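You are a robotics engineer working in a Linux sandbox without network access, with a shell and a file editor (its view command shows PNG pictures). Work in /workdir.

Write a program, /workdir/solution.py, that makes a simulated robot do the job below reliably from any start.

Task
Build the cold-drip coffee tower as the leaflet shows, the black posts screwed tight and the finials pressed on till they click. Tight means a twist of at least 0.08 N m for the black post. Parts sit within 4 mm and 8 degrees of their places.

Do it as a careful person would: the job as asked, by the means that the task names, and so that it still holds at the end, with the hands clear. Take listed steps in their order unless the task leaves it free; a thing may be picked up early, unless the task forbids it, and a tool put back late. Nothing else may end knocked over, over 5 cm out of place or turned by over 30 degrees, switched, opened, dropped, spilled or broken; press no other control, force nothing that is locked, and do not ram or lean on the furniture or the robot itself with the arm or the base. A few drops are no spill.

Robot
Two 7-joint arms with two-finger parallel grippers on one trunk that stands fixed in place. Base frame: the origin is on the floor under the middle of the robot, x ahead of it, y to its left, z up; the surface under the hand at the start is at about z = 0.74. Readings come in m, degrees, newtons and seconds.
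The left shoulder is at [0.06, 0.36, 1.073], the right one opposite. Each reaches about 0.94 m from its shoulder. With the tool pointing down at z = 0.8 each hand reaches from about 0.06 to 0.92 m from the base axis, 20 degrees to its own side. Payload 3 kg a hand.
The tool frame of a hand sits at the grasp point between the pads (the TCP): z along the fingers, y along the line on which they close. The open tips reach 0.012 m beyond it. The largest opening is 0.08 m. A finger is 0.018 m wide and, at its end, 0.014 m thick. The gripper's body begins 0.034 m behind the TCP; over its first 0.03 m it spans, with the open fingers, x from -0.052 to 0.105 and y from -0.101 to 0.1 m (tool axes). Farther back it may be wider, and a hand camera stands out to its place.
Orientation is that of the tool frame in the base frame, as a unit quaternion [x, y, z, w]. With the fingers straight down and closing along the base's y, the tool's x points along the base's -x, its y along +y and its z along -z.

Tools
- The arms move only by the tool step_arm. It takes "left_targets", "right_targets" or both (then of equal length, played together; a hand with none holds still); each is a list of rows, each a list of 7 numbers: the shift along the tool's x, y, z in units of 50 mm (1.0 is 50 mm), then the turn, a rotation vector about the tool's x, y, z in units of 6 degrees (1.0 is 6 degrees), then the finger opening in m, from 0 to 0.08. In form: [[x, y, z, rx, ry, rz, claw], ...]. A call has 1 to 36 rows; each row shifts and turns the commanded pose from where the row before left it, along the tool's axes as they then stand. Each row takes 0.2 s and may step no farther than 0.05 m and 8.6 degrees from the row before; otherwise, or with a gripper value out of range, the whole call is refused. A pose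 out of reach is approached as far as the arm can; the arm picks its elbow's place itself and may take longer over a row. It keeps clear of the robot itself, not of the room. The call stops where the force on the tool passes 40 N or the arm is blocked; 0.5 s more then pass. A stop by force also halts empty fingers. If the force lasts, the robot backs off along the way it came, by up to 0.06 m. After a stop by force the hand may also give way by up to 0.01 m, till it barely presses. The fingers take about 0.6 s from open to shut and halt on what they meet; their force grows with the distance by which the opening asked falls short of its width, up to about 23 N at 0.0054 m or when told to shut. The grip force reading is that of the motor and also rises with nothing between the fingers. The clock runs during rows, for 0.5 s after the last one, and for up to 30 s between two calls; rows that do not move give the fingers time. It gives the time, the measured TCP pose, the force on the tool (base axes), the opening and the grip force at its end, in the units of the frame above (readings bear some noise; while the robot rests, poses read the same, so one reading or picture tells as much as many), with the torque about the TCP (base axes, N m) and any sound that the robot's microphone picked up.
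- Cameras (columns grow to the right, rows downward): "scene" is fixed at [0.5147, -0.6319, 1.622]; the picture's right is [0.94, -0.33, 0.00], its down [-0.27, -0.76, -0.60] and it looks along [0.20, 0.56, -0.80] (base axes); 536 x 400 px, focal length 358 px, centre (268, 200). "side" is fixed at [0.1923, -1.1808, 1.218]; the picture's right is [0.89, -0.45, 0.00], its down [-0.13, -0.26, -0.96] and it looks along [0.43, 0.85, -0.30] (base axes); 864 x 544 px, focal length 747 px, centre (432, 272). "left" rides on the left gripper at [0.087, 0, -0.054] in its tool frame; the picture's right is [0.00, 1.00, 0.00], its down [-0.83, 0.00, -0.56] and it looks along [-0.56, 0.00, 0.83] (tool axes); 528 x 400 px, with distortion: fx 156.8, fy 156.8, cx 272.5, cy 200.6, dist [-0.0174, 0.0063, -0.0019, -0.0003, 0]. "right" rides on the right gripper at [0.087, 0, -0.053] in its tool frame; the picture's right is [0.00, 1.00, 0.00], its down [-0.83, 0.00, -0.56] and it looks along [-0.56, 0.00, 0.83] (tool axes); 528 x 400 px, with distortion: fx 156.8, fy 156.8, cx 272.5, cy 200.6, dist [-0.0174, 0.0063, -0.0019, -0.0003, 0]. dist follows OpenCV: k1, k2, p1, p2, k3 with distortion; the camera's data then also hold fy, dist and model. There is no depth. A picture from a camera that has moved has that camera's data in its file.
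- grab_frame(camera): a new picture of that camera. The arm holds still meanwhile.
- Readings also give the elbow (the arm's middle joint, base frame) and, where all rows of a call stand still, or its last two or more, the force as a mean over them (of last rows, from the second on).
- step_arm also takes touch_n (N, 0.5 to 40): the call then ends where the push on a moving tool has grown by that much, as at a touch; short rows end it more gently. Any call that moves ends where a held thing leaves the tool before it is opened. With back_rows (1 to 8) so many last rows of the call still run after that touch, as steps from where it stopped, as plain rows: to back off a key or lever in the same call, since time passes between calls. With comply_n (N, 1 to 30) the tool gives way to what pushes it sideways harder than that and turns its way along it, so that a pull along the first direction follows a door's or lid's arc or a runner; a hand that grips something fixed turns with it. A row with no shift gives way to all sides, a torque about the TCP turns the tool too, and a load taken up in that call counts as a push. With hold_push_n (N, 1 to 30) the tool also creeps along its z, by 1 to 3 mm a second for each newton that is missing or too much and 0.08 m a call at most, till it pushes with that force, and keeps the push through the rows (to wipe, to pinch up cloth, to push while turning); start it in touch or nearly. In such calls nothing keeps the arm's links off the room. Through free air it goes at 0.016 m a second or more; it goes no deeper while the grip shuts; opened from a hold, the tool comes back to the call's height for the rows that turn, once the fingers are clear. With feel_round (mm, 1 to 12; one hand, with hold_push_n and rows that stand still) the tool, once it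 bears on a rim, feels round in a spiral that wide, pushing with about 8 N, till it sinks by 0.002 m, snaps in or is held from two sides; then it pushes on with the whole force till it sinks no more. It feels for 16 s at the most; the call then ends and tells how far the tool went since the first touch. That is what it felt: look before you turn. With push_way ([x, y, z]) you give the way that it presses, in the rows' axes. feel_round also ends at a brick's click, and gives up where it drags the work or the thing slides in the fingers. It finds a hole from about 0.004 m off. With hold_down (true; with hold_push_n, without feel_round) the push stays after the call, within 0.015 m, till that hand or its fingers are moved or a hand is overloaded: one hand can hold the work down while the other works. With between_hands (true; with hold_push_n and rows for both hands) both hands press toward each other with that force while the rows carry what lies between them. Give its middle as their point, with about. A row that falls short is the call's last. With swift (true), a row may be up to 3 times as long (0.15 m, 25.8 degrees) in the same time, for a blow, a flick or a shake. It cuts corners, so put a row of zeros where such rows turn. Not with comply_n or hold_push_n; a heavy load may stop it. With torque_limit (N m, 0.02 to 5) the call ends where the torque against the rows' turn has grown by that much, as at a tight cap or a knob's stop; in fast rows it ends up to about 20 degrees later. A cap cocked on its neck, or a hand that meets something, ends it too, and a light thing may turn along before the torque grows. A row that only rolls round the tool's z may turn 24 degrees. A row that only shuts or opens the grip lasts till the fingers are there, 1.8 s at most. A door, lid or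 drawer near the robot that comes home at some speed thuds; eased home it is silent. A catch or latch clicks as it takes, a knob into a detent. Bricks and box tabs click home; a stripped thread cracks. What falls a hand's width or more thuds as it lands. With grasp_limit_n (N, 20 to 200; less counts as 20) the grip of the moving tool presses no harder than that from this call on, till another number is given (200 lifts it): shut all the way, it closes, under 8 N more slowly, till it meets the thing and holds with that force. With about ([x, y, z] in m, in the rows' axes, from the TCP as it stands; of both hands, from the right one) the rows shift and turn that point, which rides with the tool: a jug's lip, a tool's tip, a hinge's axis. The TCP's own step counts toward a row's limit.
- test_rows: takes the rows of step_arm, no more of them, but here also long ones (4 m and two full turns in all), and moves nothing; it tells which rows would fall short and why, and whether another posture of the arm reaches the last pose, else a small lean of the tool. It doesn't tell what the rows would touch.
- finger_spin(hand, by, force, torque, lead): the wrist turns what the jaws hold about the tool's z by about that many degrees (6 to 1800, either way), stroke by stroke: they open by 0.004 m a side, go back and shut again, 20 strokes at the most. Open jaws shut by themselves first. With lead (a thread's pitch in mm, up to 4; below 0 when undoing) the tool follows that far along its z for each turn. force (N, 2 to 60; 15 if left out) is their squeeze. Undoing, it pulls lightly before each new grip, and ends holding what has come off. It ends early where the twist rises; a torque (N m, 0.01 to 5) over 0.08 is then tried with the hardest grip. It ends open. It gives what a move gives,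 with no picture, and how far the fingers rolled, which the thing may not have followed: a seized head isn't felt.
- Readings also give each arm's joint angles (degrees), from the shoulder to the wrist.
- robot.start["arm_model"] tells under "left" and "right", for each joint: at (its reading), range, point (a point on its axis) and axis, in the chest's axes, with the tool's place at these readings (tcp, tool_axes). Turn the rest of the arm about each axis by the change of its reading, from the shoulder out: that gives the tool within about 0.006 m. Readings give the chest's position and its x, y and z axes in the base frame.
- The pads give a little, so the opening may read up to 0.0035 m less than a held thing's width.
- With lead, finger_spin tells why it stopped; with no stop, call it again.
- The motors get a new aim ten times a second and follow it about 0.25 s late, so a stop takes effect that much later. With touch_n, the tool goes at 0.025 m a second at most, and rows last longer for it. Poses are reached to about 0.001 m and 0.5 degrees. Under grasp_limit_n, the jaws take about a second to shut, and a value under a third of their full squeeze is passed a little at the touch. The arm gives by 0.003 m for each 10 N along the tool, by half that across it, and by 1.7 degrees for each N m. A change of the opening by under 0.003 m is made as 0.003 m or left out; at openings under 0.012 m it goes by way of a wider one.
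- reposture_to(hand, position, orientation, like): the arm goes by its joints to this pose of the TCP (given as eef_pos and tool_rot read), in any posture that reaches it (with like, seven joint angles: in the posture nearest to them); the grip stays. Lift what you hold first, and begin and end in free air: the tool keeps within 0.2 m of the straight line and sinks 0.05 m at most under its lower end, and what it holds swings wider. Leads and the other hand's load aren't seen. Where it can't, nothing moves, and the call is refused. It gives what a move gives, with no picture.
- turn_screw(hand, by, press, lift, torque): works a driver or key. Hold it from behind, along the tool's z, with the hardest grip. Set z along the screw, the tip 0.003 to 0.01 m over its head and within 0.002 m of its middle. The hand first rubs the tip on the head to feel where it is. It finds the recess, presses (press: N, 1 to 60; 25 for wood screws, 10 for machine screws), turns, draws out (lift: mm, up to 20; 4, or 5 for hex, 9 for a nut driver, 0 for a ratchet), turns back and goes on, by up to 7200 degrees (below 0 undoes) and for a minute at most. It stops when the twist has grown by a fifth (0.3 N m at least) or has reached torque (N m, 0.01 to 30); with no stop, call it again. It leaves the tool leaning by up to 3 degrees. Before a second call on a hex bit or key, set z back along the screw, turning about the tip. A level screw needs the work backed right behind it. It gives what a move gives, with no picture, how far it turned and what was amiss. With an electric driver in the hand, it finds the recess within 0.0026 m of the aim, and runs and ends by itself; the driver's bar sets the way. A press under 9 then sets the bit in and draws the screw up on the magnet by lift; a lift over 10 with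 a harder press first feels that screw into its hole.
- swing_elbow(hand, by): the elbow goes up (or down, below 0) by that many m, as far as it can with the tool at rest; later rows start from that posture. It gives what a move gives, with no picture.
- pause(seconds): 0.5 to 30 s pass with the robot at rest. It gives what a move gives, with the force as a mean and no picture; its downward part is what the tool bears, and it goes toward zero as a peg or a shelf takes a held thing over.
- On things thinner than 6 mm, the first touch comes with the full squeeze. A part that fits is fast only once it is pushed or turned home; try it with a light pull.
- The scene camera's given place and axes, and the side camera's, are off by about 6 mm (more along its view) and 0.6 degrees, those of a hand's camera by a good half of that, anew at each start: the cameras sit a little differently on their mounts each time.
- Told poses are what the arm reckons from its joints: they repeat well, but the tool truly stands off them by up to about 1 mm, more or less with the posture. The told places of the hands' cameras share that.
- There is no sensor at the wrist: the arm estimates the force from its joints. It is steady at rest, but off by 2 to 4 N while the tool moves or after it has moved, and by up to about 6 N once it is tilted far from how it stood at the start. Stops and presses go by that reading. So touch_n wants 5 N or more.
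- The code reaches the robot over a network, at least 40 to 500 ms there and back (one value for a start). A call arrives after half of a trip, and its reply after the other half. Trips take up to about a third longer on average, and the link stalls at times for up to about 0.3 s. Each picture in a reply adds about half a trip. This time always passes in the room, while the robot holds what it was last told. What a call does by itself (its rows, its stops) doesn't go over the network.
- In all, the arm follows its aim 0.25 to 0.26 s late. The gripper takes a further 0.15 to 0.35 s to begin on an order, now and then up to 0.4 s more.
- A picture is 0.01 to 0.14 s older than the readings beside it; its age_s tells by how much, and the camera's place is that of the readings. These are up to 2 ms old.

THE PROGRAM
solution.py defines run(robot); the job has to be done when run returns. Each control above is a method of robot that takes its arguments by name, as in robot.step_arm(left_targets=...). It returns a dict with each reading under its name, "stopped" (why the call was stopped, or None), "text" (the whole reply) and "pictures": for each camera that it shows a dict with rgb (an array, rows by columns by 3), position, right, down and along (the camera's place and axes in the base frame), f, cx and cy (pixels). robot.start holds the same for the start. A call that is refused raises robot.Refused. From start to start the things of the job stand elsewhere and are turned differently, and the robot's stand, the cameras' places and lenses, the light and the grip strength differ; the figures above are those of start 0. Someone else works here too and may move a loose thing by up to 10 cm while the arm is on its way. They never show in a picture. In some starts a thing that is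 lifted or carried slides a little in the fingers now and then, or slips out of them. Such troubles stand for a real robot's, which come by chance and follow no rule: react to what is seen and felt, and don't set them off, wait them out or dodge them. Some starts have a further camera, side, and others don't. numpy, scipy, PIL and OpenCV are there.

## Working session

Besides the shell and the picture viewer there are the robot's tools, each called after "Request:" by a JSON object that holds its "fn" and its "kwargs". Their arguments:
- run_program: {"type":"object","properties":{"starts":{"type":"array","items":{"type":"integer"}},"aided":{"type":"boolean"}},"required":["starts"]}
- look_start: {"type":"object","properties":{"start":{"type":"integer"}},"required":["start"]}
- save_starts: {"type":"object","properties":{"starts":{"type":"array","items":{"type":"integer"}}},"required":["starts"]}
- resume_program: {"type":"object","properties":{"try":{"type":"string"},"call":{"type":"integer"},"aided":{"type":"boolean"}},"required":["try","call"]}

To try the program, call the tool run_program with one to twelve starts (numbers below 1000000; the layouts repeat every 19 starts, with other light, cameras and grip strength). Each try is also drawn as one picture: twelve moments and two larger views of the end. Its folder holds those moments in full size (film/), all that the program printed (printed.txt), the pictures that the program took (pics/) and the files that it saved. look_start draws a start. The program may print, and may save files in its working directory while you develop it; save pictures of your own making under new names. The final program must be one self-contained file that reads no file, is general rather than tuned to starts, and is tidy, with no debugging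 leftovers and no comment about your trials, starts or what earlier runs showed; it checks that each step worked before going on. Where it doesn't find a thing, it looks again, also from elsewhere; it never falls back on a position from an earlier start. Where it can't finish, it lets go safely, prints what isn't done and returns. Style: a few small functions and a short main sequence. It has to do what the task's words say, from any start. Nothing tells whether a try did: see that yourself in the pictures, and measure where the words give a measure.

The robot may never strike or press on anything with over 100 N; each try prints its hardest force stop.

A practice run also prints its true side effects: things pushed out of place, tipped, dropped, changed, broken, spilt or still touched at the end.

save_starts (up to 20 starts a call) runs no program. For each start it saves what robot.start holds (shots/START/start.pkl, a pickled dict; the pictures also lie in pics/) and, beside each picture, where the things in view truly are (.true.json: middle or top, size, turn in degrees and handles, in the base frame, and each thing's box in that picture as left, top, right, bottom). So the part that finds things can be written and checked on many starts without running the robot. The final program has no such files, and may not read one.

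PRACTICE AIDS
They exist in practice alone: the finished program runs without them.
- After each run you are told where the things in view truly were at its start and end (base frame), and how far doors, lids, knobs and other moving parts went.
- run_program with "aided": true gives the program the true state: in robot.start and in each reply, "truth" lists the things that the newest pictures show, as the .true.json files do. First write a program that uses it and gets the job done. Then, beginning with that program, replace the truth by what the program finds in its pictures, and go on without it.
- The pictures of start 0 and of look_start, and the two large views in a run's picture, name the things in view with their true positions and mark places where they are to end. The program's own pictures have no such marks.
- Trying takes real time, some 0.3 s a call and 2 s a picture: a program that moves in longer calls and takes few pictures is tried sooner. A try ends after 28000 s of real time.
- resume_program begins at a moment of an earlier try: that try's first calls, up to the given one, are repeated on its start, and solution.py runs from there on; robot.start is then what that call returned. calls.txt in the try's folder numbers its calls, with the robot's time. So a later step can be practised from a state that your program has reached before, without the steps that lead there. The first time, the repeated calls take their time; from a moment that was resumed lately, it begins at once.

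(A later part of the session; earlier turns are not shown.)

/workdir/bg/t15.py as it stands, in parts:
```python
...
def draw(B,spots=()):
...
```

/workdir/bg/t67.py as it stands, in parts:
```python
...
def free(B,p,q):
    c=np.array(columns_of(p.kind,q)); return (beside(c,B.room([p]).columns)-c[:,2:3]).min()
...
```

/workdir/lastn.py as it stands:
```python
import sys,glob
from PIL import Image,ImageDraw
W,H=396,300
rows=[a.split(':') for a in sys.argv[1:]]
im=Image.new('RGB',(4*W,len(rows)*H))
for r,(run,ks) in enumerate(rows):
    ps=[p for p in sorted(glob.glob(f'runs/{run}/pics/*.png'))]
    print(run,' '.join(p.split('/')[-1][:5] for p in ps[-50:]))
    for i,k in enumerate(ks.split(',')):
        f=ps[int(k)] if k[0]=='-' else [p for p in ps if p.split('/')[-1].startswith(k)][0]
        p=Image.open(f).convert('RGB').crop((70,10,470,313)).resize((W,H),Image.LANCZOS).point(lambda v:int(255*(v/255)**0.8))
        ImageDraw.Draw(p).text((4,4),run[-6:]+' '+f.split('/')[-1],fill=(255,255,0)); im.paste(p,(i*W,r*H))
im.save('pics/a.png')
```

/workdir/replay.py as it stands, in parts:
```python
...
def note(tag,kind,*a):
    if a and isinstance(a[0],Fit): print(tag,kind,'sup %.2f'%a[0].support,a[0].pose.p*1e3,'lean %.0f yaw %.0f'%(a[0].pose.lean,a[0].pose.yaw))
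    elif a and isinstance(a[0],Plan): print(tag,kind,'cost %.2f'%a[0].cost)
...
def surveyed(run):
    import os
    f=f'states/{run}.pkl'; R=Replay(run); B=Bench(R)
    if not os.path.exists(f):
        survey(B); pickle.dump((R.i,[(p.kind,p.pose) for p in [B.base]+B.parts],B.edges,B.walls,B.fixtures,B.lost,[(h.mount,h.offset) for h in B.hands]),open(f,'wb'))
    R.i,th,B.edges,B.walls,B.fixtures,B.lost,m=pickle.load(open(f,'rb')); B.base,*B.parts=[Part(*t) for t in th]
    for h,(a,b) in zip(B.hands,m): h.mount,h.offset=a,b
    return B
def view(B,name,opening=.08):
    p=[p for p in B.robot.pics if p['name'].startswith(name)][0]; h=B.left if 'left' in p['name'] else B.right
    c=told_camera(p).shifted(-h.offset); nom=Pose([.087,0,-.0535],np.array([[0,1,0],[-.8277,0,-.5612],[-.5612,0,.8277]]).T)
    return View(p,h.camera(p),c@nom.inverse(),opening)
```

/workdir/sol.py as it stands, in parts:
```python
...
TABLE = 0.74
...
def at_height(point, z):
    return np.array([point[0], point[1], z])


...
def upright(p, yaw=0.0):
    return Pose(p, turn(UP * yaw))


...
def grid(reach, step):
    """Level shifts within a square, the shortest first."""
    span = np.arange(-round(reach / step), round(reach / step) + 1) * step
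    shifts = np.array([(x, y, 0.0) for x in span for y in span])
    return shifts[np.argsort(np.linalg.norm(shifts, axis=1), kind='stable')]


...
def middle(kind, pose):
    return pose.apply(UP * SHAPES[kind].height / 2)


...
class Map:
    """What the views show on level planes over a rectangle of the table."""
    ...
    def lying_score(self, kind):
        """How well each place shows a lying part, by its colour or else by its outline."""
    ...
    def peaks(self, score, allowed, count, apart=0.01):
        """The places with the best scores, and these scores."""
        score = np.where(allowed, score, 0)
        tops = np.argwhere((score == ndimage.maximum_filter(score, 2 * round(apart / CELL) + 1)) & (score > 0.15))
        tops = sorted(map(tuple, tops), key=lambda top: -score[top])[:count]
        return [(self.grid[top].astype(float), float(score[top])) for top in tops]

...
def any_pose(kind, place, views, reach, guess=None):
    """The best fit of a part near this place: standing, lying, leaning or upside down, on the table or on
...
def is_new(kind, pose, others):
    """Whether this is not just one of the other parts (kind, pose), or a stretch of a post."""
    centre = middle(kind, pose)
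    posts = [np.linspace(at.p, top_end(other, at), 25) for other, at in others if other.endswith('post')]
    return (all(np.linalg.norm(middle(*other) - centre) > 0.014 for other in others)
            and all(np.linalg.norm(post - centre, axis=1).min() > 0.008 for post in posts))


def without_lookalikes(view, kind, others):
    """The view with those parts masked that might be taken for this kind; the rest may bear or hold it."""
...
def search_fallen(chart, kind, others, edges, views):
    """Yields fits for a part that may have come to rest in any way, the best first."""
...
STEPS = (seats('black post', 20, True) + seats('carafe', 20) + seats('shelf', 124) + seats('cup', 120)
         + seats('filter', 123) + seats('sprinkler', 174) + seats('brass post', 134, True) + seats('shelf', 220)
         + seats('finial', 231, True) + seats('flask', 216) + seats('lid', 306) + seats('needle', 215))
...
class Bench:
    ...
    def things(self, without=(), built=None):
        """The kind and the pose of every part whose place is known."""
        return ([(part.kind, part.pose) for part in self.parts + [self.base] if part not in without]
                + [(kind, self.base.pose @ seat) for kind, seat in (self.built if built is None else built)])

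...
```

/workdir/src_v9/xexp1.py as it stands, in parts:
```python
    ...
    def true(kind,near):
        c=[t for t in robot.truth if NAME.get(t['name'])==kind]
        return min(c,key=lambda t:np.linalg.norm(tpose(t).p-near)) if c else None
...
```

View /workdir/pics/a.png

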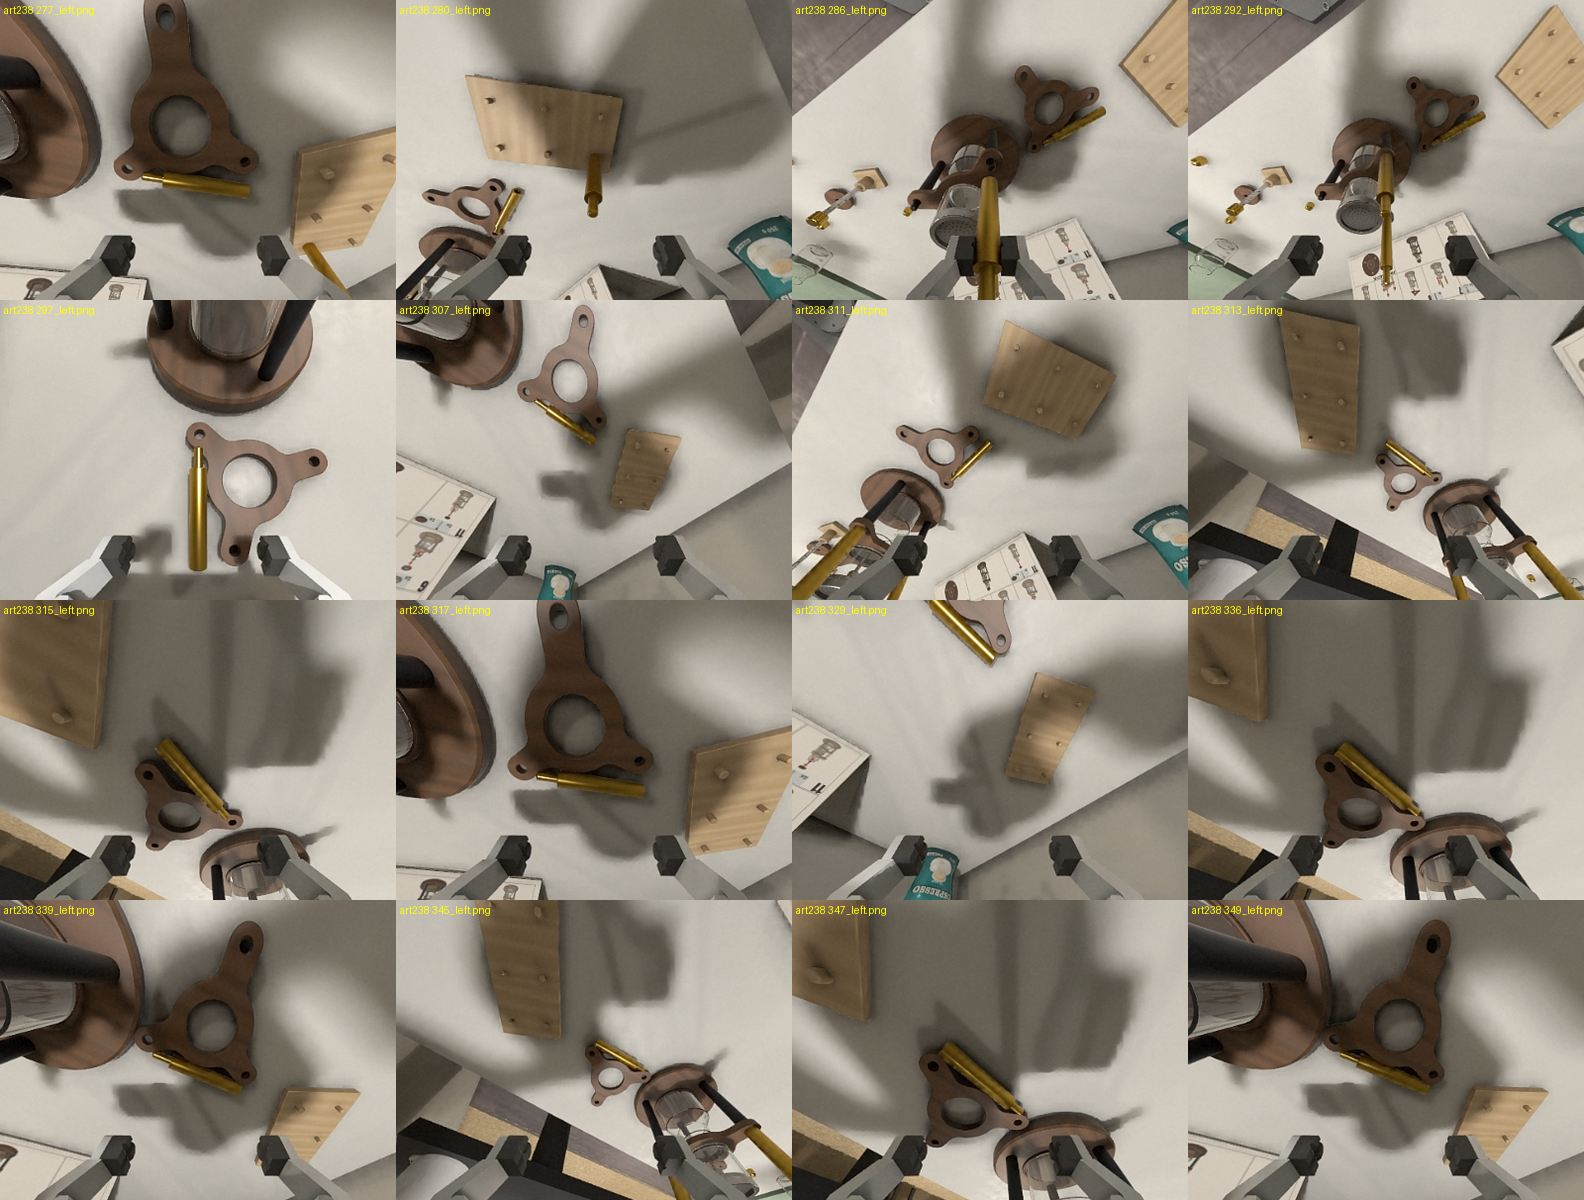

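```bash
cd /workdir; cat src/f_plan.py; ls runs/031_start242/pics/*.png | sed 's/.*\///;s/\.png//' | tr '\n' ' '
```

```text
# ---------------------------------------------------------------- planning grips and ways

# height: of the TCP over the part's underside; width: the opening that holds it;
# entry: how far over its seat the part first meets the tower; slack: from how far over it the part has gone in.
Grip = namedtuple('Grip', 'height width entry slack')
GRIPS = {
    'base': Grip(0.035, 0.0055, 0.0, 0.0),
    'black post': Grip(0.100, 0.0151, 0.012, 0.008),
    'carafe': Grip(0.090, 0.0475, 0.004, 0.0025),
    'shelf': Grip(0.0135, 0.0155, 0.024, 0.004),
    'cup': Grip(0.052, 0.0576, 0.014, 0.004),
    'filter': Grip(0.051, 0.0119, 0.057, 0.008),
    'sprinkler': Grip(0.019, 0.0562, 0.006, 0.0035),
    'brass post': Grip(0.080, 0.0151, 0.014, 0.006),
    'finial': Grip(0.016, 0.0187, 0.009, 0.005),
    'flask': Grip(0.094, 0.0515, 0.014, 0.004),
    'lid': Grip(0.019, 0.0536, 0.006, 0.0035),
    'needle': Grip(0.1205, 0.0173, 0.107, 0.004),
}
# Where along its axis a lying part can be gripped, and from what lean a part drops back onto its foot.
LYING_GRIPS = {'black post': (0.090, 0.060, 0.030), 'brass post': (0.070, 0.045, 0.020), 'finial': (0.011,),
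               'carafe': (0.086,), 'cup': (0.050, 0.030), 'flask': (0.095,), 'filter': (0.043,), 'needle': (0.121,),
               'sprinkler': (0.010,), 'lid': (0.010,)}
PINCHES = {'black post': (0.010, 0.050, 0.095), 'brass post': (0.010, 0.045, 0.078), 'needle': (0.022, 0.045, 0.115)}
RIGHTING = {'finial': 24, 'filter': 28, 'cup': 10, 'sprinkler': 32, 'lid': 32}
UPRIGHT_ONLY = ('shelf', 'filter', 'carafe')
PITCHES = (0, -7, -14, -21, -28, -35, -42, -49)
FAIR, BLOCKED = 5.0, 16.0
Plan = namedtuple('Plan', 'cost hand take put')
NO_PLAN = Plan(np.inf, None, None, None)
Room = namedtuple('Room', 'columns back left')


@dataclass(eq=False)
class Part:
    kind: str
    pose: Pose
    move_before: int = None
    moved: bool = False


def columns_of(kind, pose):
    """Upright cylinders (x, y, radius, top) that enclose a part."""
    if kind in THREEFOLD:
        hub, end = ((0.084, 0.020), (0.003, 0.032)) if kind == 'base' else ((0.042, 0.010), (0.015, 0.010))
        return [(*pose.p[:2], hub[0], pose.p[2] + hub[1])] + [
            (*pose.apply(POST_CIRCLE * heading(corner))[:2], end[0], pose.p[2] + end[1]) for corner in CORNERS]
    radii, heights = SHAPES[kind].profile.T
    if pose.lean < 5:
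        return [(*pose.p[:2], radius, pose.p[2] + heights[radii >= radius].max()) for radius in set(radii)]
    levels = np.linspace(0, heights[-1], 12)
    return [(x, y, radius, z + radius * math.sin(math.radians(pose.lean)))
            for (x, y, z), radius in zip(pose.apply(np.outer(levels, UP)), np.interp(levels, heights, radii))]


def holder_columns(things):
    """Cylinders that enclose the rack under the posts and the stand under the needle."""
    posts = [pose.p[:2] for kind, pose in things if kind.endswith('post')]
    return ([(*(a + b) / 2, 0.024, TABLE + RACK) for a, b in itertools.product(posts, posts) if a[0] <= b[0]]
            + [(*pose.p[:2], radius, TABLE + top) for kind, pose in things if kind == 'needle'
               for radius, top in ((0.032, RACK), (0.011, 0.035))])


def leaflet_columns(pose):
    """Rows of cylinders that rise like stairs over the leaflet."""
    return [(*pose.apply([Leaflet.depth * row / 8 + 0.03, y, 0])[:2], 0.03, TABLE + Leaflet.height * (row + 1) / 8)
            for row in range(8) for y in np.linspace(-1, 1, 12) * (Leaflet.width / 2 - 0.022)]


def top_of(kind, pose):
    return max(column[3] for column in columns_of(kind, pose))


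def box_points(xs, ys, z):
    return [(x, y, z) for x in np.linspace(*xs, 2 + int((xs[1] - xs[0]) / 0.008))
            for y in np.linspace(*ys, 2 + int((ys[1] - ys[0]) / 0.008))]


PALM = np.array(box_points((-0.028, 0.020), (-0.101, 0.101), -0.034)
                + box_points((-0.052, -0.036), (-0.101, 0.101), -0.043)
                + box_points((0.028, 0.036), (-0.101, 0.101), -0.043)
                + box_points((0.044, 0.105), (-0.022, 0.022), -0.034)
                + [(x, y, -0.09) for x in (-0.052, 0.036) for y in np.linspace(-0.104, 0.104, 21)]
                + [(x, y, z) for x in (-0.032, 0.032) for y in np.linspace(-0.09, -0.04, 6) for z in (-0.125, -0.15)])


def finger_points(opening):
    return np.array([(x, side * (opening / 2 + y), z) for x in (-0.009, 0, 0.009) for side in (-1, 1)
                     for z, thick in ((0.012, 0.014), (-0.004, 0.016), (-0.02, 0.02)) for y in (0, thick)])


def body_of(hand, pose, extra=()):
    """Points and radii that fill the palm, the extra points in the tool's axes, the wrist and the forearm."""
    wrist = hand.wrist(pose)
    back = unit(hand.shoulder + UP * 0.12 - wrist)
    inward = hand.sign * unit(np.cross(back, pose.R[:, 2]))
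    along = np.repeat(np.arange(-0.04, 0.4, 0.04), 3)
    bulge = np.interp(along, [-0.04, 0, 0.06, 0.22], [0.01, 0.08, 0.08, 0]) * np.resize([0, 0.5, 1], len(along))
    groups = [(pose.apply(np.vstack([PALM, *extra])), 0.0),
              (pose.apply(np.outer([-0.13, -0.17, -0.21, -0.25], UP)), 0.046),
              (wrist + np.outer(along, back) + np.outer(bulge, inward), 0.053)]
    return np.vstack([points for points, _ in groups]), np.hstack([[r] * len(points) for points, r in groups])


def beside(points, columns):
    """How far each point is to the side of each column."""
    return np.hypot(points[:, :1] - columns[:, 0], points[:, 1:2] - columns[:, 1]) - columns[:, 2]


def clearance(hand, pose, room, opening=None):
    """How near the palm and forearm, and with an opening the fingers, come to anything. A thin thing that reaches
    up between the points of the palm counts by its height."""
    points, radii = body_of(hand, pose, [finger_points(opening)] if opening else [])
    columns = room.columns[room.columns[:, 3] > points[:, 2].min() - 0.05]
    aside, above = beside(points, columns), points[:, 2:] - columns[:, 3]
    things = np.where((aside > 0) & (above > 0), np.hypot(aside, above), np.maximum(aside, above)).min(1, initial=1)
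    pierced = above[:len(PALM)][aside[:len(PALM)] < 0.002].min(initial=1)
    back = max(room.back, pose.p[0] + 0.03)
    walls = np.minimum(0.88 * (back - points[:, 0]) + 0.47 * (points[:, 2] - TABLE), room.left - points[:, 1])
    return min(np.min(things - radii), pierced, np.min(walls - radii) / 8 + 0.012, points[:len(PALM), 2].min() - TABLE)


def awkwardness(hand, tool, room, opening=None):
    """The cost of a tool pose: for passing near things, for a twisted or stretched arm and for having failed."""
    free, spare = clearance(hand, tool, room, opening), hand.spare_reach(tool)
    failures = sum(gap(pose.p, tool.p) < 0.03 and np.trace(pose.R.T @ tool.R) > 2.9 for pose in hand.failed)
    return (50 * max(0, 0.02 - free) + 2500 * max(0, 0.004 - free) + 0.3 * (hand.twist(tool) / 150) ** 2
            + 5 * max(0, 0.04 - spare) + 400 * max(0, 0.009 - spare) + max(0, 15 - hand.bend(tool)) / 10 + 3 * failures)


def holds(part, pitch):
    """For each way to hold a part: its pose in the tool's axes, and the tool poses that take it so."""
    kind, pose = part.kind, part.pose
    point, yaws = UP * GRIPS[kind].height, range(0, 360, 10)
    if kind == 'shelf':
        point, yaws = point - heading(0) * (Shelf.hub + Shelf.bore) / 2, CORNERS
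        tools = [pose @ tool_pose(point, yaw, pitch) for yaw in (90, -90)]
    elif standing(pose):
        yaws = [yaw for yaw in yaws if kind not in RACKED or abs(heading(yaw)[1]) * pose.lean < 10]
        tools = [pose @ tool_pose(point, 0, pitch)]
    elif upended(pose):
        tools = [tool_pose(pose.apply(UP * SHAPES[kind].height * 0.4), pose.yaw, pitch) @ Pose([0, 0, -0.005])]
    else:
        yaws, heights = [0], LYING_GRIPS[kind][:1 if pose.lean < 70 else None]
        tools = [tool_pose(pose.apply(UP * z), pose.yaw + flip, pitch) for z in heights for flip in (0, 180)]
    for tool in tools:
        tips = tool.apply(finger_points(0))[:, 2].min()
        held = tool.shifted(UP * max(0, underside(kind, pose) + 0.0015 - tips)).inverse() @ pose
        yield held, [pose @ upright([0, 0, 0], yaw) @ held.inverse() for yaw in yaws]


def best_tool(hand, tools, lift, room, opening=None):
    """The least awkward of these tool poses, and its cost."""
    return min(((awkwardness(hand, tool, room, opening), tool) for tool in tools
                if hand.reaches(tool) and hand.reaches(tool.shifted(UP * lift))),
               key=lambda option: option[0], default=(np.inf, None))


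def above_floor(room, part):
    """The room without what the part lies on."""
    return room._replace(columns=room.columns[room.columns[:, 3] > underside(part.kind, part.pose) + 0.003])


def like_poses(kind, pose):
    """The poses, turned about the vertical, that serve as well as this one."""
    yaws = CORNERS if kind == 'shelf' else range(0, 360, 10) if standing(pose) or upended(pose) else [0]
    return [Pose(pose.p, turn(UP * yaw) @ pose.R) for yaw in yaws]


def plan_carry(hand, part, target, room, entry=0.0, pitches=PITCHES):
    """The cheapest way for this hand to take the part and to set it down at the target, if there is one."""
    best, around = NO_PLAN, above_floor(room, part)
    targets = like_poses(part.kind, target) if target else []
    for pitch in pitches:
        extra = abs(pitch) / (12 if standing(part.pose) else 50)
        for held, takes in holds(part, pitch) if best.cost > extra else ():
            taking, take = best_tool(hand, takes, 0.03, around, GRIPS[part.kind].width + 0.018)
            if taking + extra < best.cost:
                puts = [pose @ held.inverse() for pose in targets]
                putting, put = best_tool(hand, puts, entry + 0.012, room) if puts else (0, None)
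                best = min(best, Plan(taking + putting + extra, hand, take, put), key=lambda plan: plan.cost)
    return best


def passing_height(hand, pose, columns, margin):
    """The least height of the TCP at which the hand and its load pass over everything here."""
    extra = [finger_points(max(hand.opening, hand.claw))]
    if hand.load:
        extra.append(np.vstack(hulls_of(hand.load.kind, hand.load.pose))[::5])
        if not hand.load.stood:
            extra.append(-UP @ pose.R * (SHAPES[hand.load.kind].height + 0.01))
    points, radii = body_of(hand, pose, extra)
    tops = np.where(beside(points, columns) < radii[:, None] + margin, columns[:, 3], TABLE).max(1)
    return pose.p[2] + np.max(tops + radii + margin - points[:, 2])


def way_over(hand, start, via, goal, columns):
    """Poses from over start, by way of a point, to over the goal. They rise once and sink once, and only as
    far as they must with a load; an empty hand keeps well up."""
    corners = np.array([start.p, via, goal.p])
    marks = np.cumsum([0, gap(start.p, via) + 1e-6, gap(via, goal.p) + 1e-6])
    angle, attitude = hand.turning(start, goal)
    rows = max(marks[-1] / (0.025 if hand.load else 0.04), angle / 7.7)
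    poses = [Pose([np.interp(share * marks[-1], marks, axis) for axis in corners.T], attitude(share))
             for share in np.linspace(0, 1, math.ceil(rows) + 1)]
    heights = np.r_[start.p[2], np.zeros(len(poses) - 2), goal.p[2]]
    for _ in range(2):
        needs = [passing_height(hand, pose, columns, 0.016 if hand.load else 0.022) for pose in poses]
        heights = np.maximum(heights, ndimage.maximum_filter1d(needs, 3 if hand.load else 7))
        heights = np.minimum(np.maximum.accumulate(heights), np.maximum.accumulate(heights[::-1])[::-1])
        poses = [hand.drawn_in(Pose(at_height(pose.p, z), pose.R)) for pose, z in zip(poses, heights)]
    return poses


def low_way(hand, start, goal, room, front):
    """The way for a load that keeps it lowest, with little detour."""
    vias = [start.p + reach * heading(angle) for reach in (0.07, 0.14) for angle in range(0, 360, 24)]
    vias = [via for via in vias if via[0] > min(front + 0.07, start.p[0]) and via[0] < room.back - 0.05
            and via[1] < max(room.left - 0.11, start.p[1]) and 0.33 < gap(via, hand.shoulder) < 0.78]
    ways = [way_over(hand, start, via, goal, room.columns) for via in [(start.p + goal.p) / 2] + vias]
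    return min(ways, key=lambda way: sum(gap(a.p, b.p) * (b.p[2] - start.p[2] + 0.05) for a, b in zip(way, way[1:])))


def distances(points, start, end):
    """The horizontal distances of points from the stretch between start and end."""
    way, offsets = (end - start)[:2], points[:, :2] - start[:2]
    share = np.clip(offsets @ way / (way @ way + 1e-12), 0, 1)
    return np.linalg.norm(offsets - np.outer(share, way), axis=1)
000_left 000_right 000_scene 000_side 004_right 006_right 010_right 012_right 015_right 017_right 020_right 022_right 024_right 027_right 029_right 033_left 036_left 038_left 041_left 043_left 045_left 048_left 050_left 053_left 056_left 070_right 072_right 078_left 086_left 100_left 102_left 109_left 121_left 123_left 131_left 145_left 148_right 155_right 161_right 164_left 171_left 177_left 180_right 191_right 193_right 195_right 198_right 200_right 202_right 208_right 214_right 216_right 227_right 229_right 231_right 234_right 236_right 248_right 250_right 252_right 254_right 257_right 259_right 265_right 272_right 278_right 286_right 288_right 290_right 293_right 295_right 297_right 307_right 309_right 311_right 314_right 316_right 318_right 320_right 322_right 324_right 327_right 329_right 331_right 333_right 335_right 337_right 342_left 344_left 347_right 350_right 352_right 354_right 356_right 361_right 363_right 366_right 368_right 370_right 372_right 374_right 376_right 378_right 380_right 382_right 384_right 389_left 391_left 395_right 397_right 399_right 404_right 406_right 408_right 410_right 413_left 415_left 417_left 419_left 421_left 426_left 428_left 430_left 432_left 434_left 436_left 438_left 440_left 443_left 445_left 449_left 451_left 453_left 
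```

```bash
cd /workdir; python lastn.py 031_start242:208,214,216,227 031_start242:234,236,248,250 031_start242:257,259,265,272 031_start242:278,286,288,290 031_start242:293,295,297,307 | head -0
```

```text
Exception ignored on flushing sys.stdout:
BrokenPipeError: [Errno 32] Broken pipe
```

View /workdir/pics/a.png

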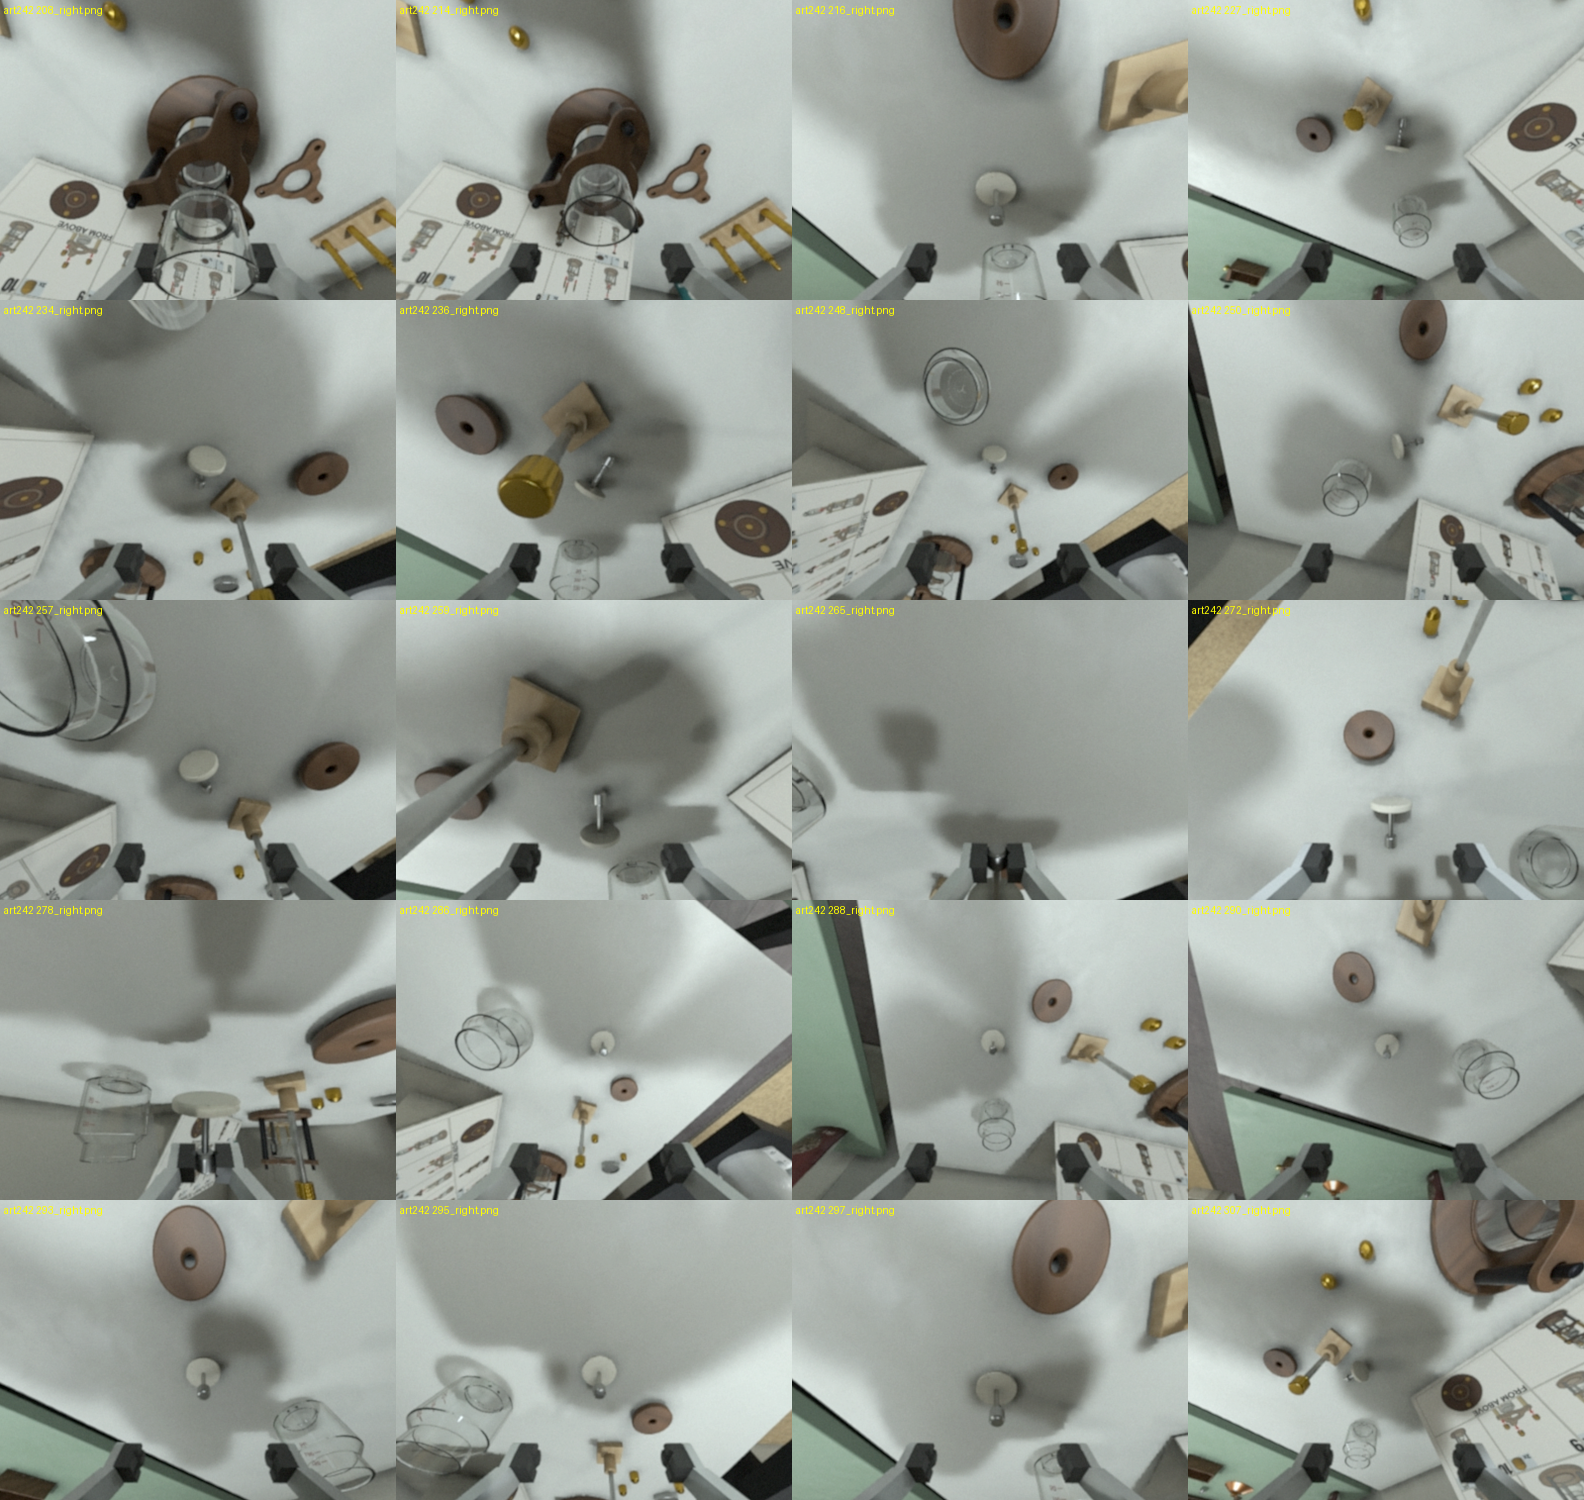

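```bash
cd /workdir; python lastn.py 031_start242:307,309,311,314 031_start242:316,318,320,322 031_start242:324,327,329,331 >/dev/null; cat > t90.py <<'E'
from replay import *
import time,t85
B=surveyed('031_start242')
for p in [B.base]+B.parts: print(p.kind,p.pose.p*1e3)
B.parts=[p for p in B.parts if p.kind not in('black post','carafe','cup','filter') and not(p.kind=='shelf' and p.pose.p[0]<.5)]
B.base.pose=upright(np.array([.637,-.086,TABLE]),94+90); B.built=list(STEPS[:6])
V=[view(B,n) for n in('307','309','311')]
print([v.tool.p*1e3 for v in V])
pickle.dump(0,open('/tmp/x','wb'))
centre=at_height(np.mean([v.tool.p for v in V],0),TABLE); kind='filter'
chart=Map([without_lookalikes(v,kind,B.things()) for v in V],centre-.22,centre+.22); t=time.time()
for g in itertools.islice(search_fallen(chart,kind,B.things(),B.edges,V),4):
    note('guess',kind,g); print('  mid',middle(kind,g.pose)*1e3,'%.0f s'%(time.time()-t))
g=any_pose(kind,np.array([.655,-.379,.74]),V,.015); note('true',kind,g); print(middle(kind,g.pose)*1e3, is_new(kind,g.pose,B.things()))
for names in (('314','316'),('318','320')):
    C=[view(B,n) for n in names]; print([v.tool.p*1e3 for v in C])
    r=any_pose(kind,middle(kind,g.pose),C,.012,g.pose); note('close',kind,r); print(middle(kind,r.pose)*1e3)
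E
OMP_NUM_THREADS=1 timeout 300 python t90.py
```

```text
calib base sup 0.82 [656.  -89.9 740. ] lean 0 yaw 72
calib shelf sup 0.81 [424.9  18.6 740. ] lean 0 yaw 49
base [656. -90. 740.]
shelf [424.9  18.6 740. ]
shelf [634.3 100.4 740. ]
brass post [620.2 304.3 752. ]
brass post [678.9 291.7 752. ]
brass post [737.4 279.1 752. ]
black post [631.2 355.3 752. ]
black post [748.4 330.  752. ]
black post [689.8 342.6 752. ]
needle [ 596.5 -365.4  752. ]
lid [ 547.6 -458.3  740. ]
finial [ 552.9 -226.9  740. ]
finial [ 538.1 -289.3  740. ]
finial [ 427.2 -245.9  740. ]
flask [ 771.  -483.4  740. ]
carafe [ 433.7 -327.9  740. ]
cup [ 716.5 -276.6  740. ]
sprinkler [ 436.6 -177.2  740. ]
filter [ 663.7 -483.2  740. ]
[array([ 663.3, -287.8,  961.1]), array([ 663.1, -287. ,  959.9]), array([ 662.4, -286.8,  960.9])]
guess filter sup 0.40 [ 598.1 -347.3  758.5] lean 107 yaw -64
  mid [ 608.3 -368.4  751.5] 37 s
true filter sup 0.56 [ 657.7 -355.6  760.9] lean 106 yaw -96
[ 655.1 -378.9  754. ] True
[array([ 608.1, -368.6,  864. ]), array([ 609.4, -368.8,  863.4])]
close filter sup 0.41 [ 656.4 -355.4  761.8] lean 108 yaw -96
[ 653.8 -378.5  754.1]
[array([ 644.1, -319.5,  959.7]), array([ 644.8, -320. ,  960.1])]
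close filter sup 0.54 [ 657.4 -355.8  760.4] lean 107 yaw -96
[ 655.  -379.   753.2]
```

View /workdir/pics/a.png

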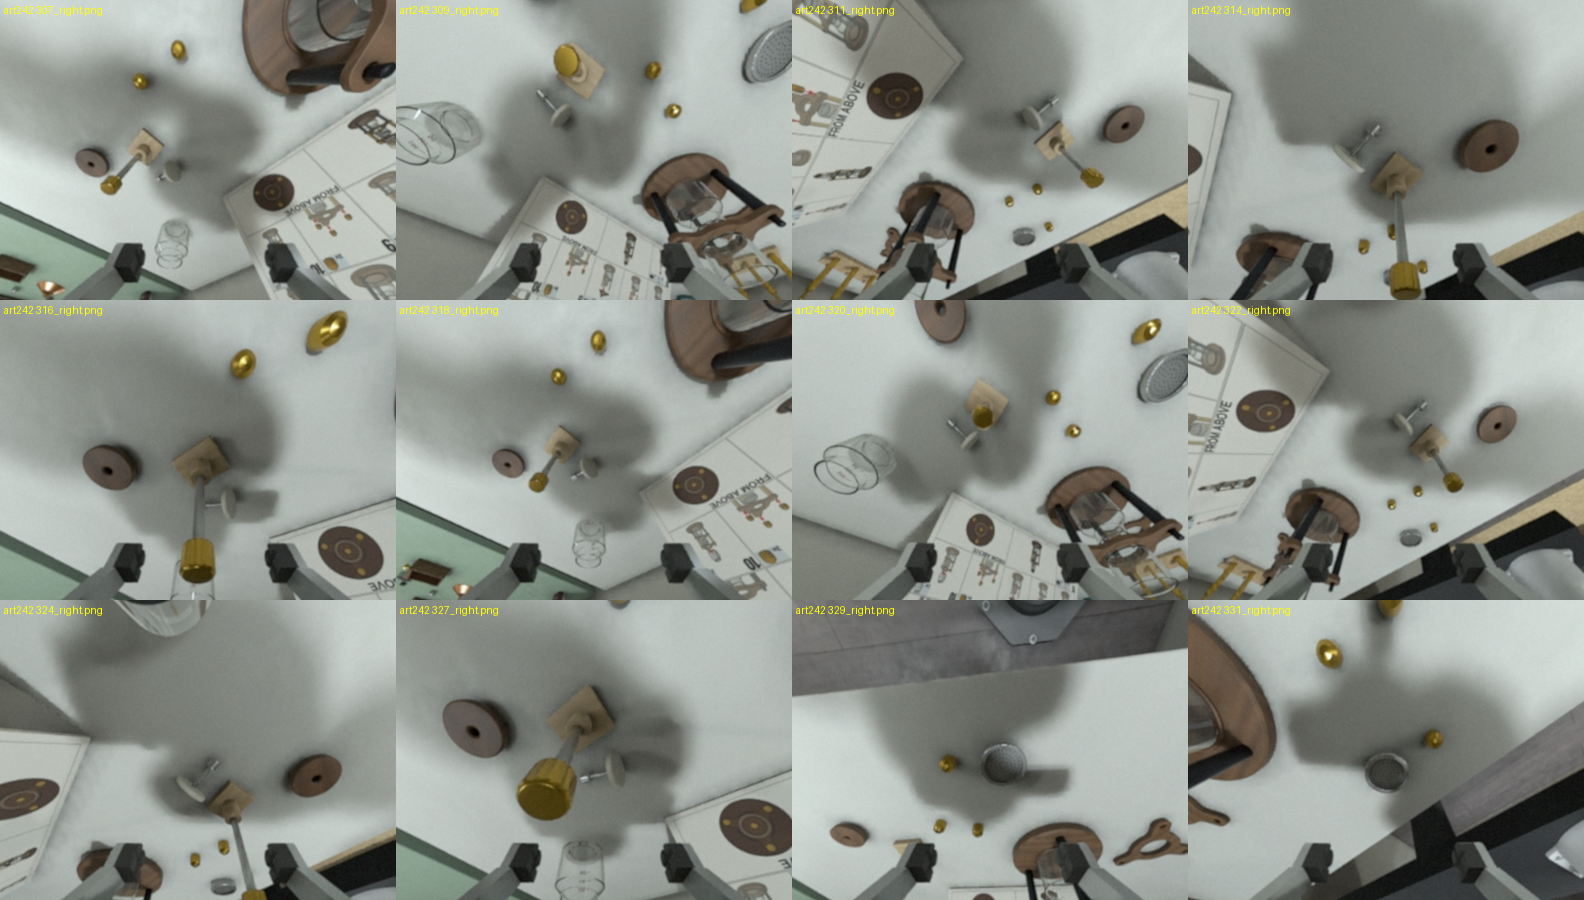

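```bash
cd /workdir; cat src/c_vision.py | sed -n 1,198p; cat > t91.py <<'E'
from replay import *
import time,t85
B=surveyed('031_start242')
B.parts=[p for p in B.parts if p.kind not in('black post','carafe','cup','filter') and not(p.kind=='shelf' and p.pose.p[0]<.5)]
B.base.pose=upright(np.array([.637,-.086,TABLE]),94+90); B.built=list(STEPS[:6]); kind='filter'; true=np.array([.655,-.379,.754])
if __name__=='__main__':
  for names in (('307','309','311'),('318','320','322')):
    V=[view(B,n) for n in names]
    centre=at_height(np.mean([v.tool.p for v in V],0),TABLE); 
    chart=Map([without_lookalikes(v,kind,B.things()) for v in V],centre-.22,centre+.22); t=time.time()
    sc=chart.lying_score(kind); print(time.time()-t)
    print([((p[:2]*1e3).round(),round(s,2)) for p,s in chart.peaks(sc,sc>-1,10,.02)], 'true',sc[np.hypot(chart.grid[...,0]-true[0],chart.grid[...,1]-true[1])<.012].max())
  g=any_pose(kind,true,V,.015); note('true',kind,g)
  C=[view(B,n) for n in ('324','327')]; print([v.tool.p*1e3 for v in C])
  r=any_pose(kind,middle(kind,g.pose),C,.012,g.pose); note('close',kind,r); print(middle(kind,r.pose)*1e3)
  Image.fromarray(np.vstack([t85.draw(kind,r.pose,V+C),np.hstack([cv2.resize((v.picture['rgb']*(0.4+0.6*v.free[...,None])).astype(np.uint8),(600,450)) for v in chart.views])])).save('pics/a.png')
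E
OMP_NUM_THREADS=1 timeout 300 python t91.py
```

```text
# ---------------------------------------------------------------- pictures and fitting

Fit = namedtuple('Fit', 'pose support camera')
FAINTLY, CLEARLY, SURELY = 0.35, 0.42, 0.49


def sample(image, uv):
    flat = uv.reshape(-1, uv.shape[-2], 2).astype(np.float32)
    values = cv2.remap(image, flat, None, cv2.INTER_LINEAR, borderMode=cv2.BORDER_REPLICATE)
    return values.reshape(uv.shape[:-1] + image.shape[2:])


def fill(mask, uv, value):
    """Paints the convex hull of these pixels, and gives its corners."""
    corners = cv2.convexHull(np.round(uv.clip(-5000, 5000)).astype(np.int32))
    cv2.fillConvexPoly(mask, corners, value)
    return corners


def told_camera(picture):
    return Pose(picture['position'], np.array([picture['right'], picture['down'], picture['along']]).T)


def finger_hulls(opening):
    """Point sets, in the tool's axes, that enclose the fingers."""
    hulls = []
    for side in (-1, 1):
        for levels in (((0.0125, 0.0095, 0, 0.014), (-0.010, 0.0100, 0, 0.016)),
                       ((-0.010, 0.0100, 0, 0.016), (-0.045, 0.0125, 0, 0.028))):
            hulls.append(np.array([(x, side * (opening / 2 + y), z) for z, half, *span in levels
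                                   for x in (-half, half) for y in span]))
    return hulls


class View:
    """A hand camera's picture, balanced so that the table is grey, with the gripper masked out."""

    def __init__(self, picture, camera, tool, opening):
        self.picture, self.camera, self.tool = picture, camera, tool
        rgb = picture['rgb'].astype(np.float32)
        self.free = np.zeros(rgb.shape[:2], np.uint8)
        self.free[2:int(0.8 * len(rgb)), 2:-2] = 1
        self.cover([tool.apply(hull) for hull in finger_hulls(opening)])
        pixels = rgb[::3, ::3][self.free[::3, ::3] > 0]
        light = pixels.mean(1)
        plain = pixels[(light > np.percentile(light, 50)) & (np.ptp(pixels, axis=1) < 0.25 * light)]
        self.white = np.median(plain if len(plain) > 200 else pixels, 0).clip(20)

    @property
    def rgb(self):
        return self.picture['rgb'].astype(np.float32) / self.white

    @cached_property
    def tones(self):
        """Brightness and two colour differences, in proportion to the light."""
        red, green, blue = cv2.split(self.rgb ** 2)
        return cv2.merge([(red + green + blue) / 3, 1.3 * (red - blue), 1.3 * (green - blue)])

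    @cached_property
    def grain(self):
        """The direction of the edges at each pixel, as a vector at twice the angle."""
        smooth = cv2.GaussianBlur(self.tones, (0, 0), 0.7)
        slope = cv2.Sobel(smooth, -1, 1, 0, scale=1 / 8) + 1j * cv2.Sobel(smooth, -1, 0, 1, scale=1 / 8)
        level = np.sqrt(cv2.GaussianBlur(self.tones[..., 0], (0, 0), 2.5) + 0.003)
        doubled = np.sum(slope ** 2, 2) / (np.sum(np.abs(slope) ** 2, 2) + (0.05 * level * (level + 0.12)) ** 2)
        return cv2.GaussianBlur(cv2.merge([doubled.real, doubled.imag]), (0, 0), 0.6) * self.free[..., None]

    def cover(self, hulls):
        """Masks what lies behind the convex hulls of these point sets."""
        for hull in hulls:
            cv2.polylines(self.free, [fill(self.free, self.project(hull), 0)], True, 0, 3)

    def project(self, points, camera=None):
        camera, lens = camera or self.camera, self.picture
        local = (points - camera.p) @ camera.R
        depth = np.maximum(local[..., 2], 1e-3)
        x, y = (local[..., 0] / depth).clip(-4, 4), (local[..., 1] / depth).clip(-4, 4)
        k1, k2, p1, p2, k3 = lens.get('dist', np.zeros(5))
        r = np.minimum(x * x + y * y, 5)
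        gain = 1 + r * (k1 + r * (k2 + r * k3))
        u = x * gain + 2 * p1 * x * y + p2 * (r + 2 * x * x)
        v = y * gain + 2 * p2 * x * y + p1 * (r + 2 * y * y)
        return np.stack([u * lens['f'] + lens['cx'], v * lens.get('fy', lens['f']) + lens['cy']], -1)

    def sees(self, uv):
        u = np.clip(uv[..., 0] + 0.5, 0, self.free.shape[1] - 1).astype(int)
        v = np.clip(uv[..., 1] + 0.5, 0, self.free.shape[0] - 1).astype(int)
        return self.free[v, u] > 0

    def edges(self, uv, normals, dark_line, reach):
        """For each point, the offset along its normal of the best edge within reach, and its strength."""
        steps = np.arange(-reach - 2.5, reach + 2.6, 0.5)
        across = uv[:, None] + steps[:, None] * normals[:, None]
        along = (normals[:, ::-1] * [1, -1])[:, None]
        tones = sum(sample(self.tones, across + shift * along) for shift in (-1, 0, 1)) / 3
        slope = np.linalg.norm(ndimage.gaussian_filter1d(tones, 1.4, axis=1, order=1), axis=2) * 2
        trough = ndimage.gaussian_filter1d(tones[..., 0], 2.2, axis=1, order=2) * 8
        level = np.sqrt(ndimage.gaussian_filter1d(tones[..., 0], 5, axis=1) + 0.003)
        level *= 2 * (level + 0.12)
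        strength = np.where(dark_line[:, None], trough, slope)
        left, middle, right = strength[:, :-2], strength[:, 1:-1], strength[:, 2:]
        peaks = (middle >= left) & (middle > right) & (np.abs(steps[1:-1]) <= reach)
        contrast = np.where(peaks & self.sees(across[:, 1:-1]), middle / level[:, 1:-1], 0).clip(0)
        best = np.argmax(np.sqrt(contrast) * np.exp(-0.7 * (steps[1:-1] / reach) ** 2), 1)
        pick = np.arange(len(uv)), best
        bend = np.minimum(left[pick] - 2 * middle[pick] + right[pick], -1e-9)
        return steps[1:-1][best] + np.clip(0.25 * (left[pick] - right[pick]) / bend, -0.5, 0.5), contrast[pick]


Trace = namedtuple('Trace', 'points uv normals dark_line say')


def trace(shape, pose, view, camera):
    """The outline's points that the camera sees. say weighs them so that all directions count alike."""
    outline = shape.outline(pose.inverse().apply(camera.p))
    uv = view.project(pose.apply(outline.points), camera)
    seen = view.sees(uv)
    outline, uv = chosen(outline, seen), uv[seen]
    normals = (view.project(pose.apply(outline.points + 1e-4 * outline.tangents), camera) - uv)[:, ::-1] * [1, -1]
    normals /= np.linalg.norm(normals, axis=1, keepdims=True) + 1e-12
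    say = np.sum(normals @ np.linalg.inv(normals.T @ normals + np.eye(2)) * normals, 1)
    return Trace(outline.points, uv, normals, outline.dark_line, say * len(uv) / (say.sum() + 1e-9))


def fit(shape, pose, views, play, reaches=(3, 2, 2), pivot=None, camera_play=np.zeros(6)):
    """Moves a shape onto its edges in the views.

    play tells how far the pose may be off, along and about the level axes of a pivot (0 locks an axis),
    and camera_play the same for the camera's mount. support is the share of the outline that was found.
    """
    pivot = pivot or upright(pose.apply(UP * shape.height / 2), pose.yaw)
    on_pivot, scale = pivot.inverse() @ pose, np.r_[play, camera_play]
    loose = np.flatnonzero(scale)
    state, support = np.zeros(len(loose)), 0.0

    def placed(values):
        change = np.zeros(12)
        change[loose] = values * scale[loose]
        return pivot.nudged(change[:6]) @ on_pivot, Pose([0, 0, 0]).nudged(change[6:])

    def misses(values, traces):
        now, mount = placed(values)
        return np.concatenate([np.sum((view.project(now.apply(t.points), view.camera @ mount) - t.uv) * t.normals, 1)
                               for view, t in traces])

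    for reach in reaches:
        now, mount = placed(state)
        traces = [(view, t) for view in views if len((t := trace(shape, now, view, view.camera @ mount)).uv) > 9]
        if not traces:
            return Fit(now, 0.0, mount)
        offset, contrast = np.hstack([view.edges(t.uv, t.normals, t.dark_line, reach) for view, t in traces])
        weight = np.clip((contrast - 0.02) / 0.06, 0, 1)
        slope = np.array([misses(state + 1e-3 * axis, traces) / 1e-3 for axis in np.eye(len(loose))])
        slope, step = slope.reshape(len(loose), len(offset)).T, np.zeros(len(loose))
        for tolerance in np.geomspace(reach, 0.2 * reach, 6):
            trust = weight / (1 + ((slope @ step - offset) / tolerance) ** 2) ** 2
            step = np.linalg.solve(slope.T * trust @ slope + np.eye(len(loose)), slope.T * trust @ offset - state)
        state = state + step
        support = np.average(weight * np.exp(-0.5 * ((slope @ step - offset) / 0.7) ** 2),
                             weights=np.concatenate([t.say for _, t in traces]))
    now, mount = placed(state)
    return Fit(now, float(support), mount)


def scan(shape, pose, views, shifts):
    """For each shift of the pose, how well the outline runs along edges in the views."""
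    total, count = np.zeros(len(shifts)), 1
    for view in views:
        whole = trace(shape, pose, view, view.camera)
        points, _, normals, _, say = (column[::1 + len(column) // 120] for column in whole)
        if len(points):
            grain = sample(view.grain, view.project(pose.apply(points) + shifts[:, None]))
            doubled = say * (normals @ [1, 1j]) ** 2
            total += grain[..., 0] @ doubled.real + grain[..., 1] @ doubled.imag
            count += say.sum()
    return total / count


def best_fit(results):
    return max(results, key=lambda result: result.support)


def likelier(expected, other):
    """The fit at the expected place, unless the other one is clearly better."""
    return other if other.support > max(CLEARLY, expected.support + 0.15) else expected


def locate(shape, poses, shifts, views, play, pivot=None):
    """The best of a few fits that begin at the likeliest of these poses and shifts."""
    scores = np.array([scan(shape, pose, views, shifts) for pose in poses])
    results = []
    for _ in range(3):
        which, where = np.unravel_index(np.argmax(scores), scores.shape)
        results.append(fit(shape, poses[which].shifted(shifts[where]), views, play, pivot=pivot))
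        scores[which, np.linalg.norm(shifts - shifts[where], axis=1) < 0.003] = -1
    return best_fit(results)
10.260546922683716
[(array([ 651., -359.]), 0.26), (array([ 599., -337.]), 0.25), (array([ 651., -145.]), 0.24), (array([ 619., -363.]), 0.23), (array([ 813., -245.]), 0.2), (array([ 693., -155.]), 0.19), (array([ 881., -239.]), 0.19), (array([ 853., -229.]), 0.18), (array([823., -83.]), 0.18), (array([ 713., -127.]), 0.18)] true 0.21486756651736924
12.019704341888428
[(array([ 582., -364.]), 0.27), (array([ 642., -144.]), 0.24), (array([ 656., -380.]), 0.24), (array([ 690., -158.]), 0.21), (array([ 648., -352.]), 0.21), (array([ 818., -244.]), 0.2), (array([ 848., -232.]), 0.19), (array([ 598., -336.]), 0.19), (array([ 722., -106.]), 0.16), (array([ 856., -188.]), 0.16)] true 0.2381446376309868
true filter sup 0.55 [ 657.4 -355.6  760.5] lean 107 yaw -96
[array([ 655.3, -378.7,  863.8]), array([ 655.6, -379.9,  864. ])]
close filter sup 0.48 [ 657.9 -355.6  761.5] lean 109 yaw -98
[ 654.9 -378.6  753.5]
```

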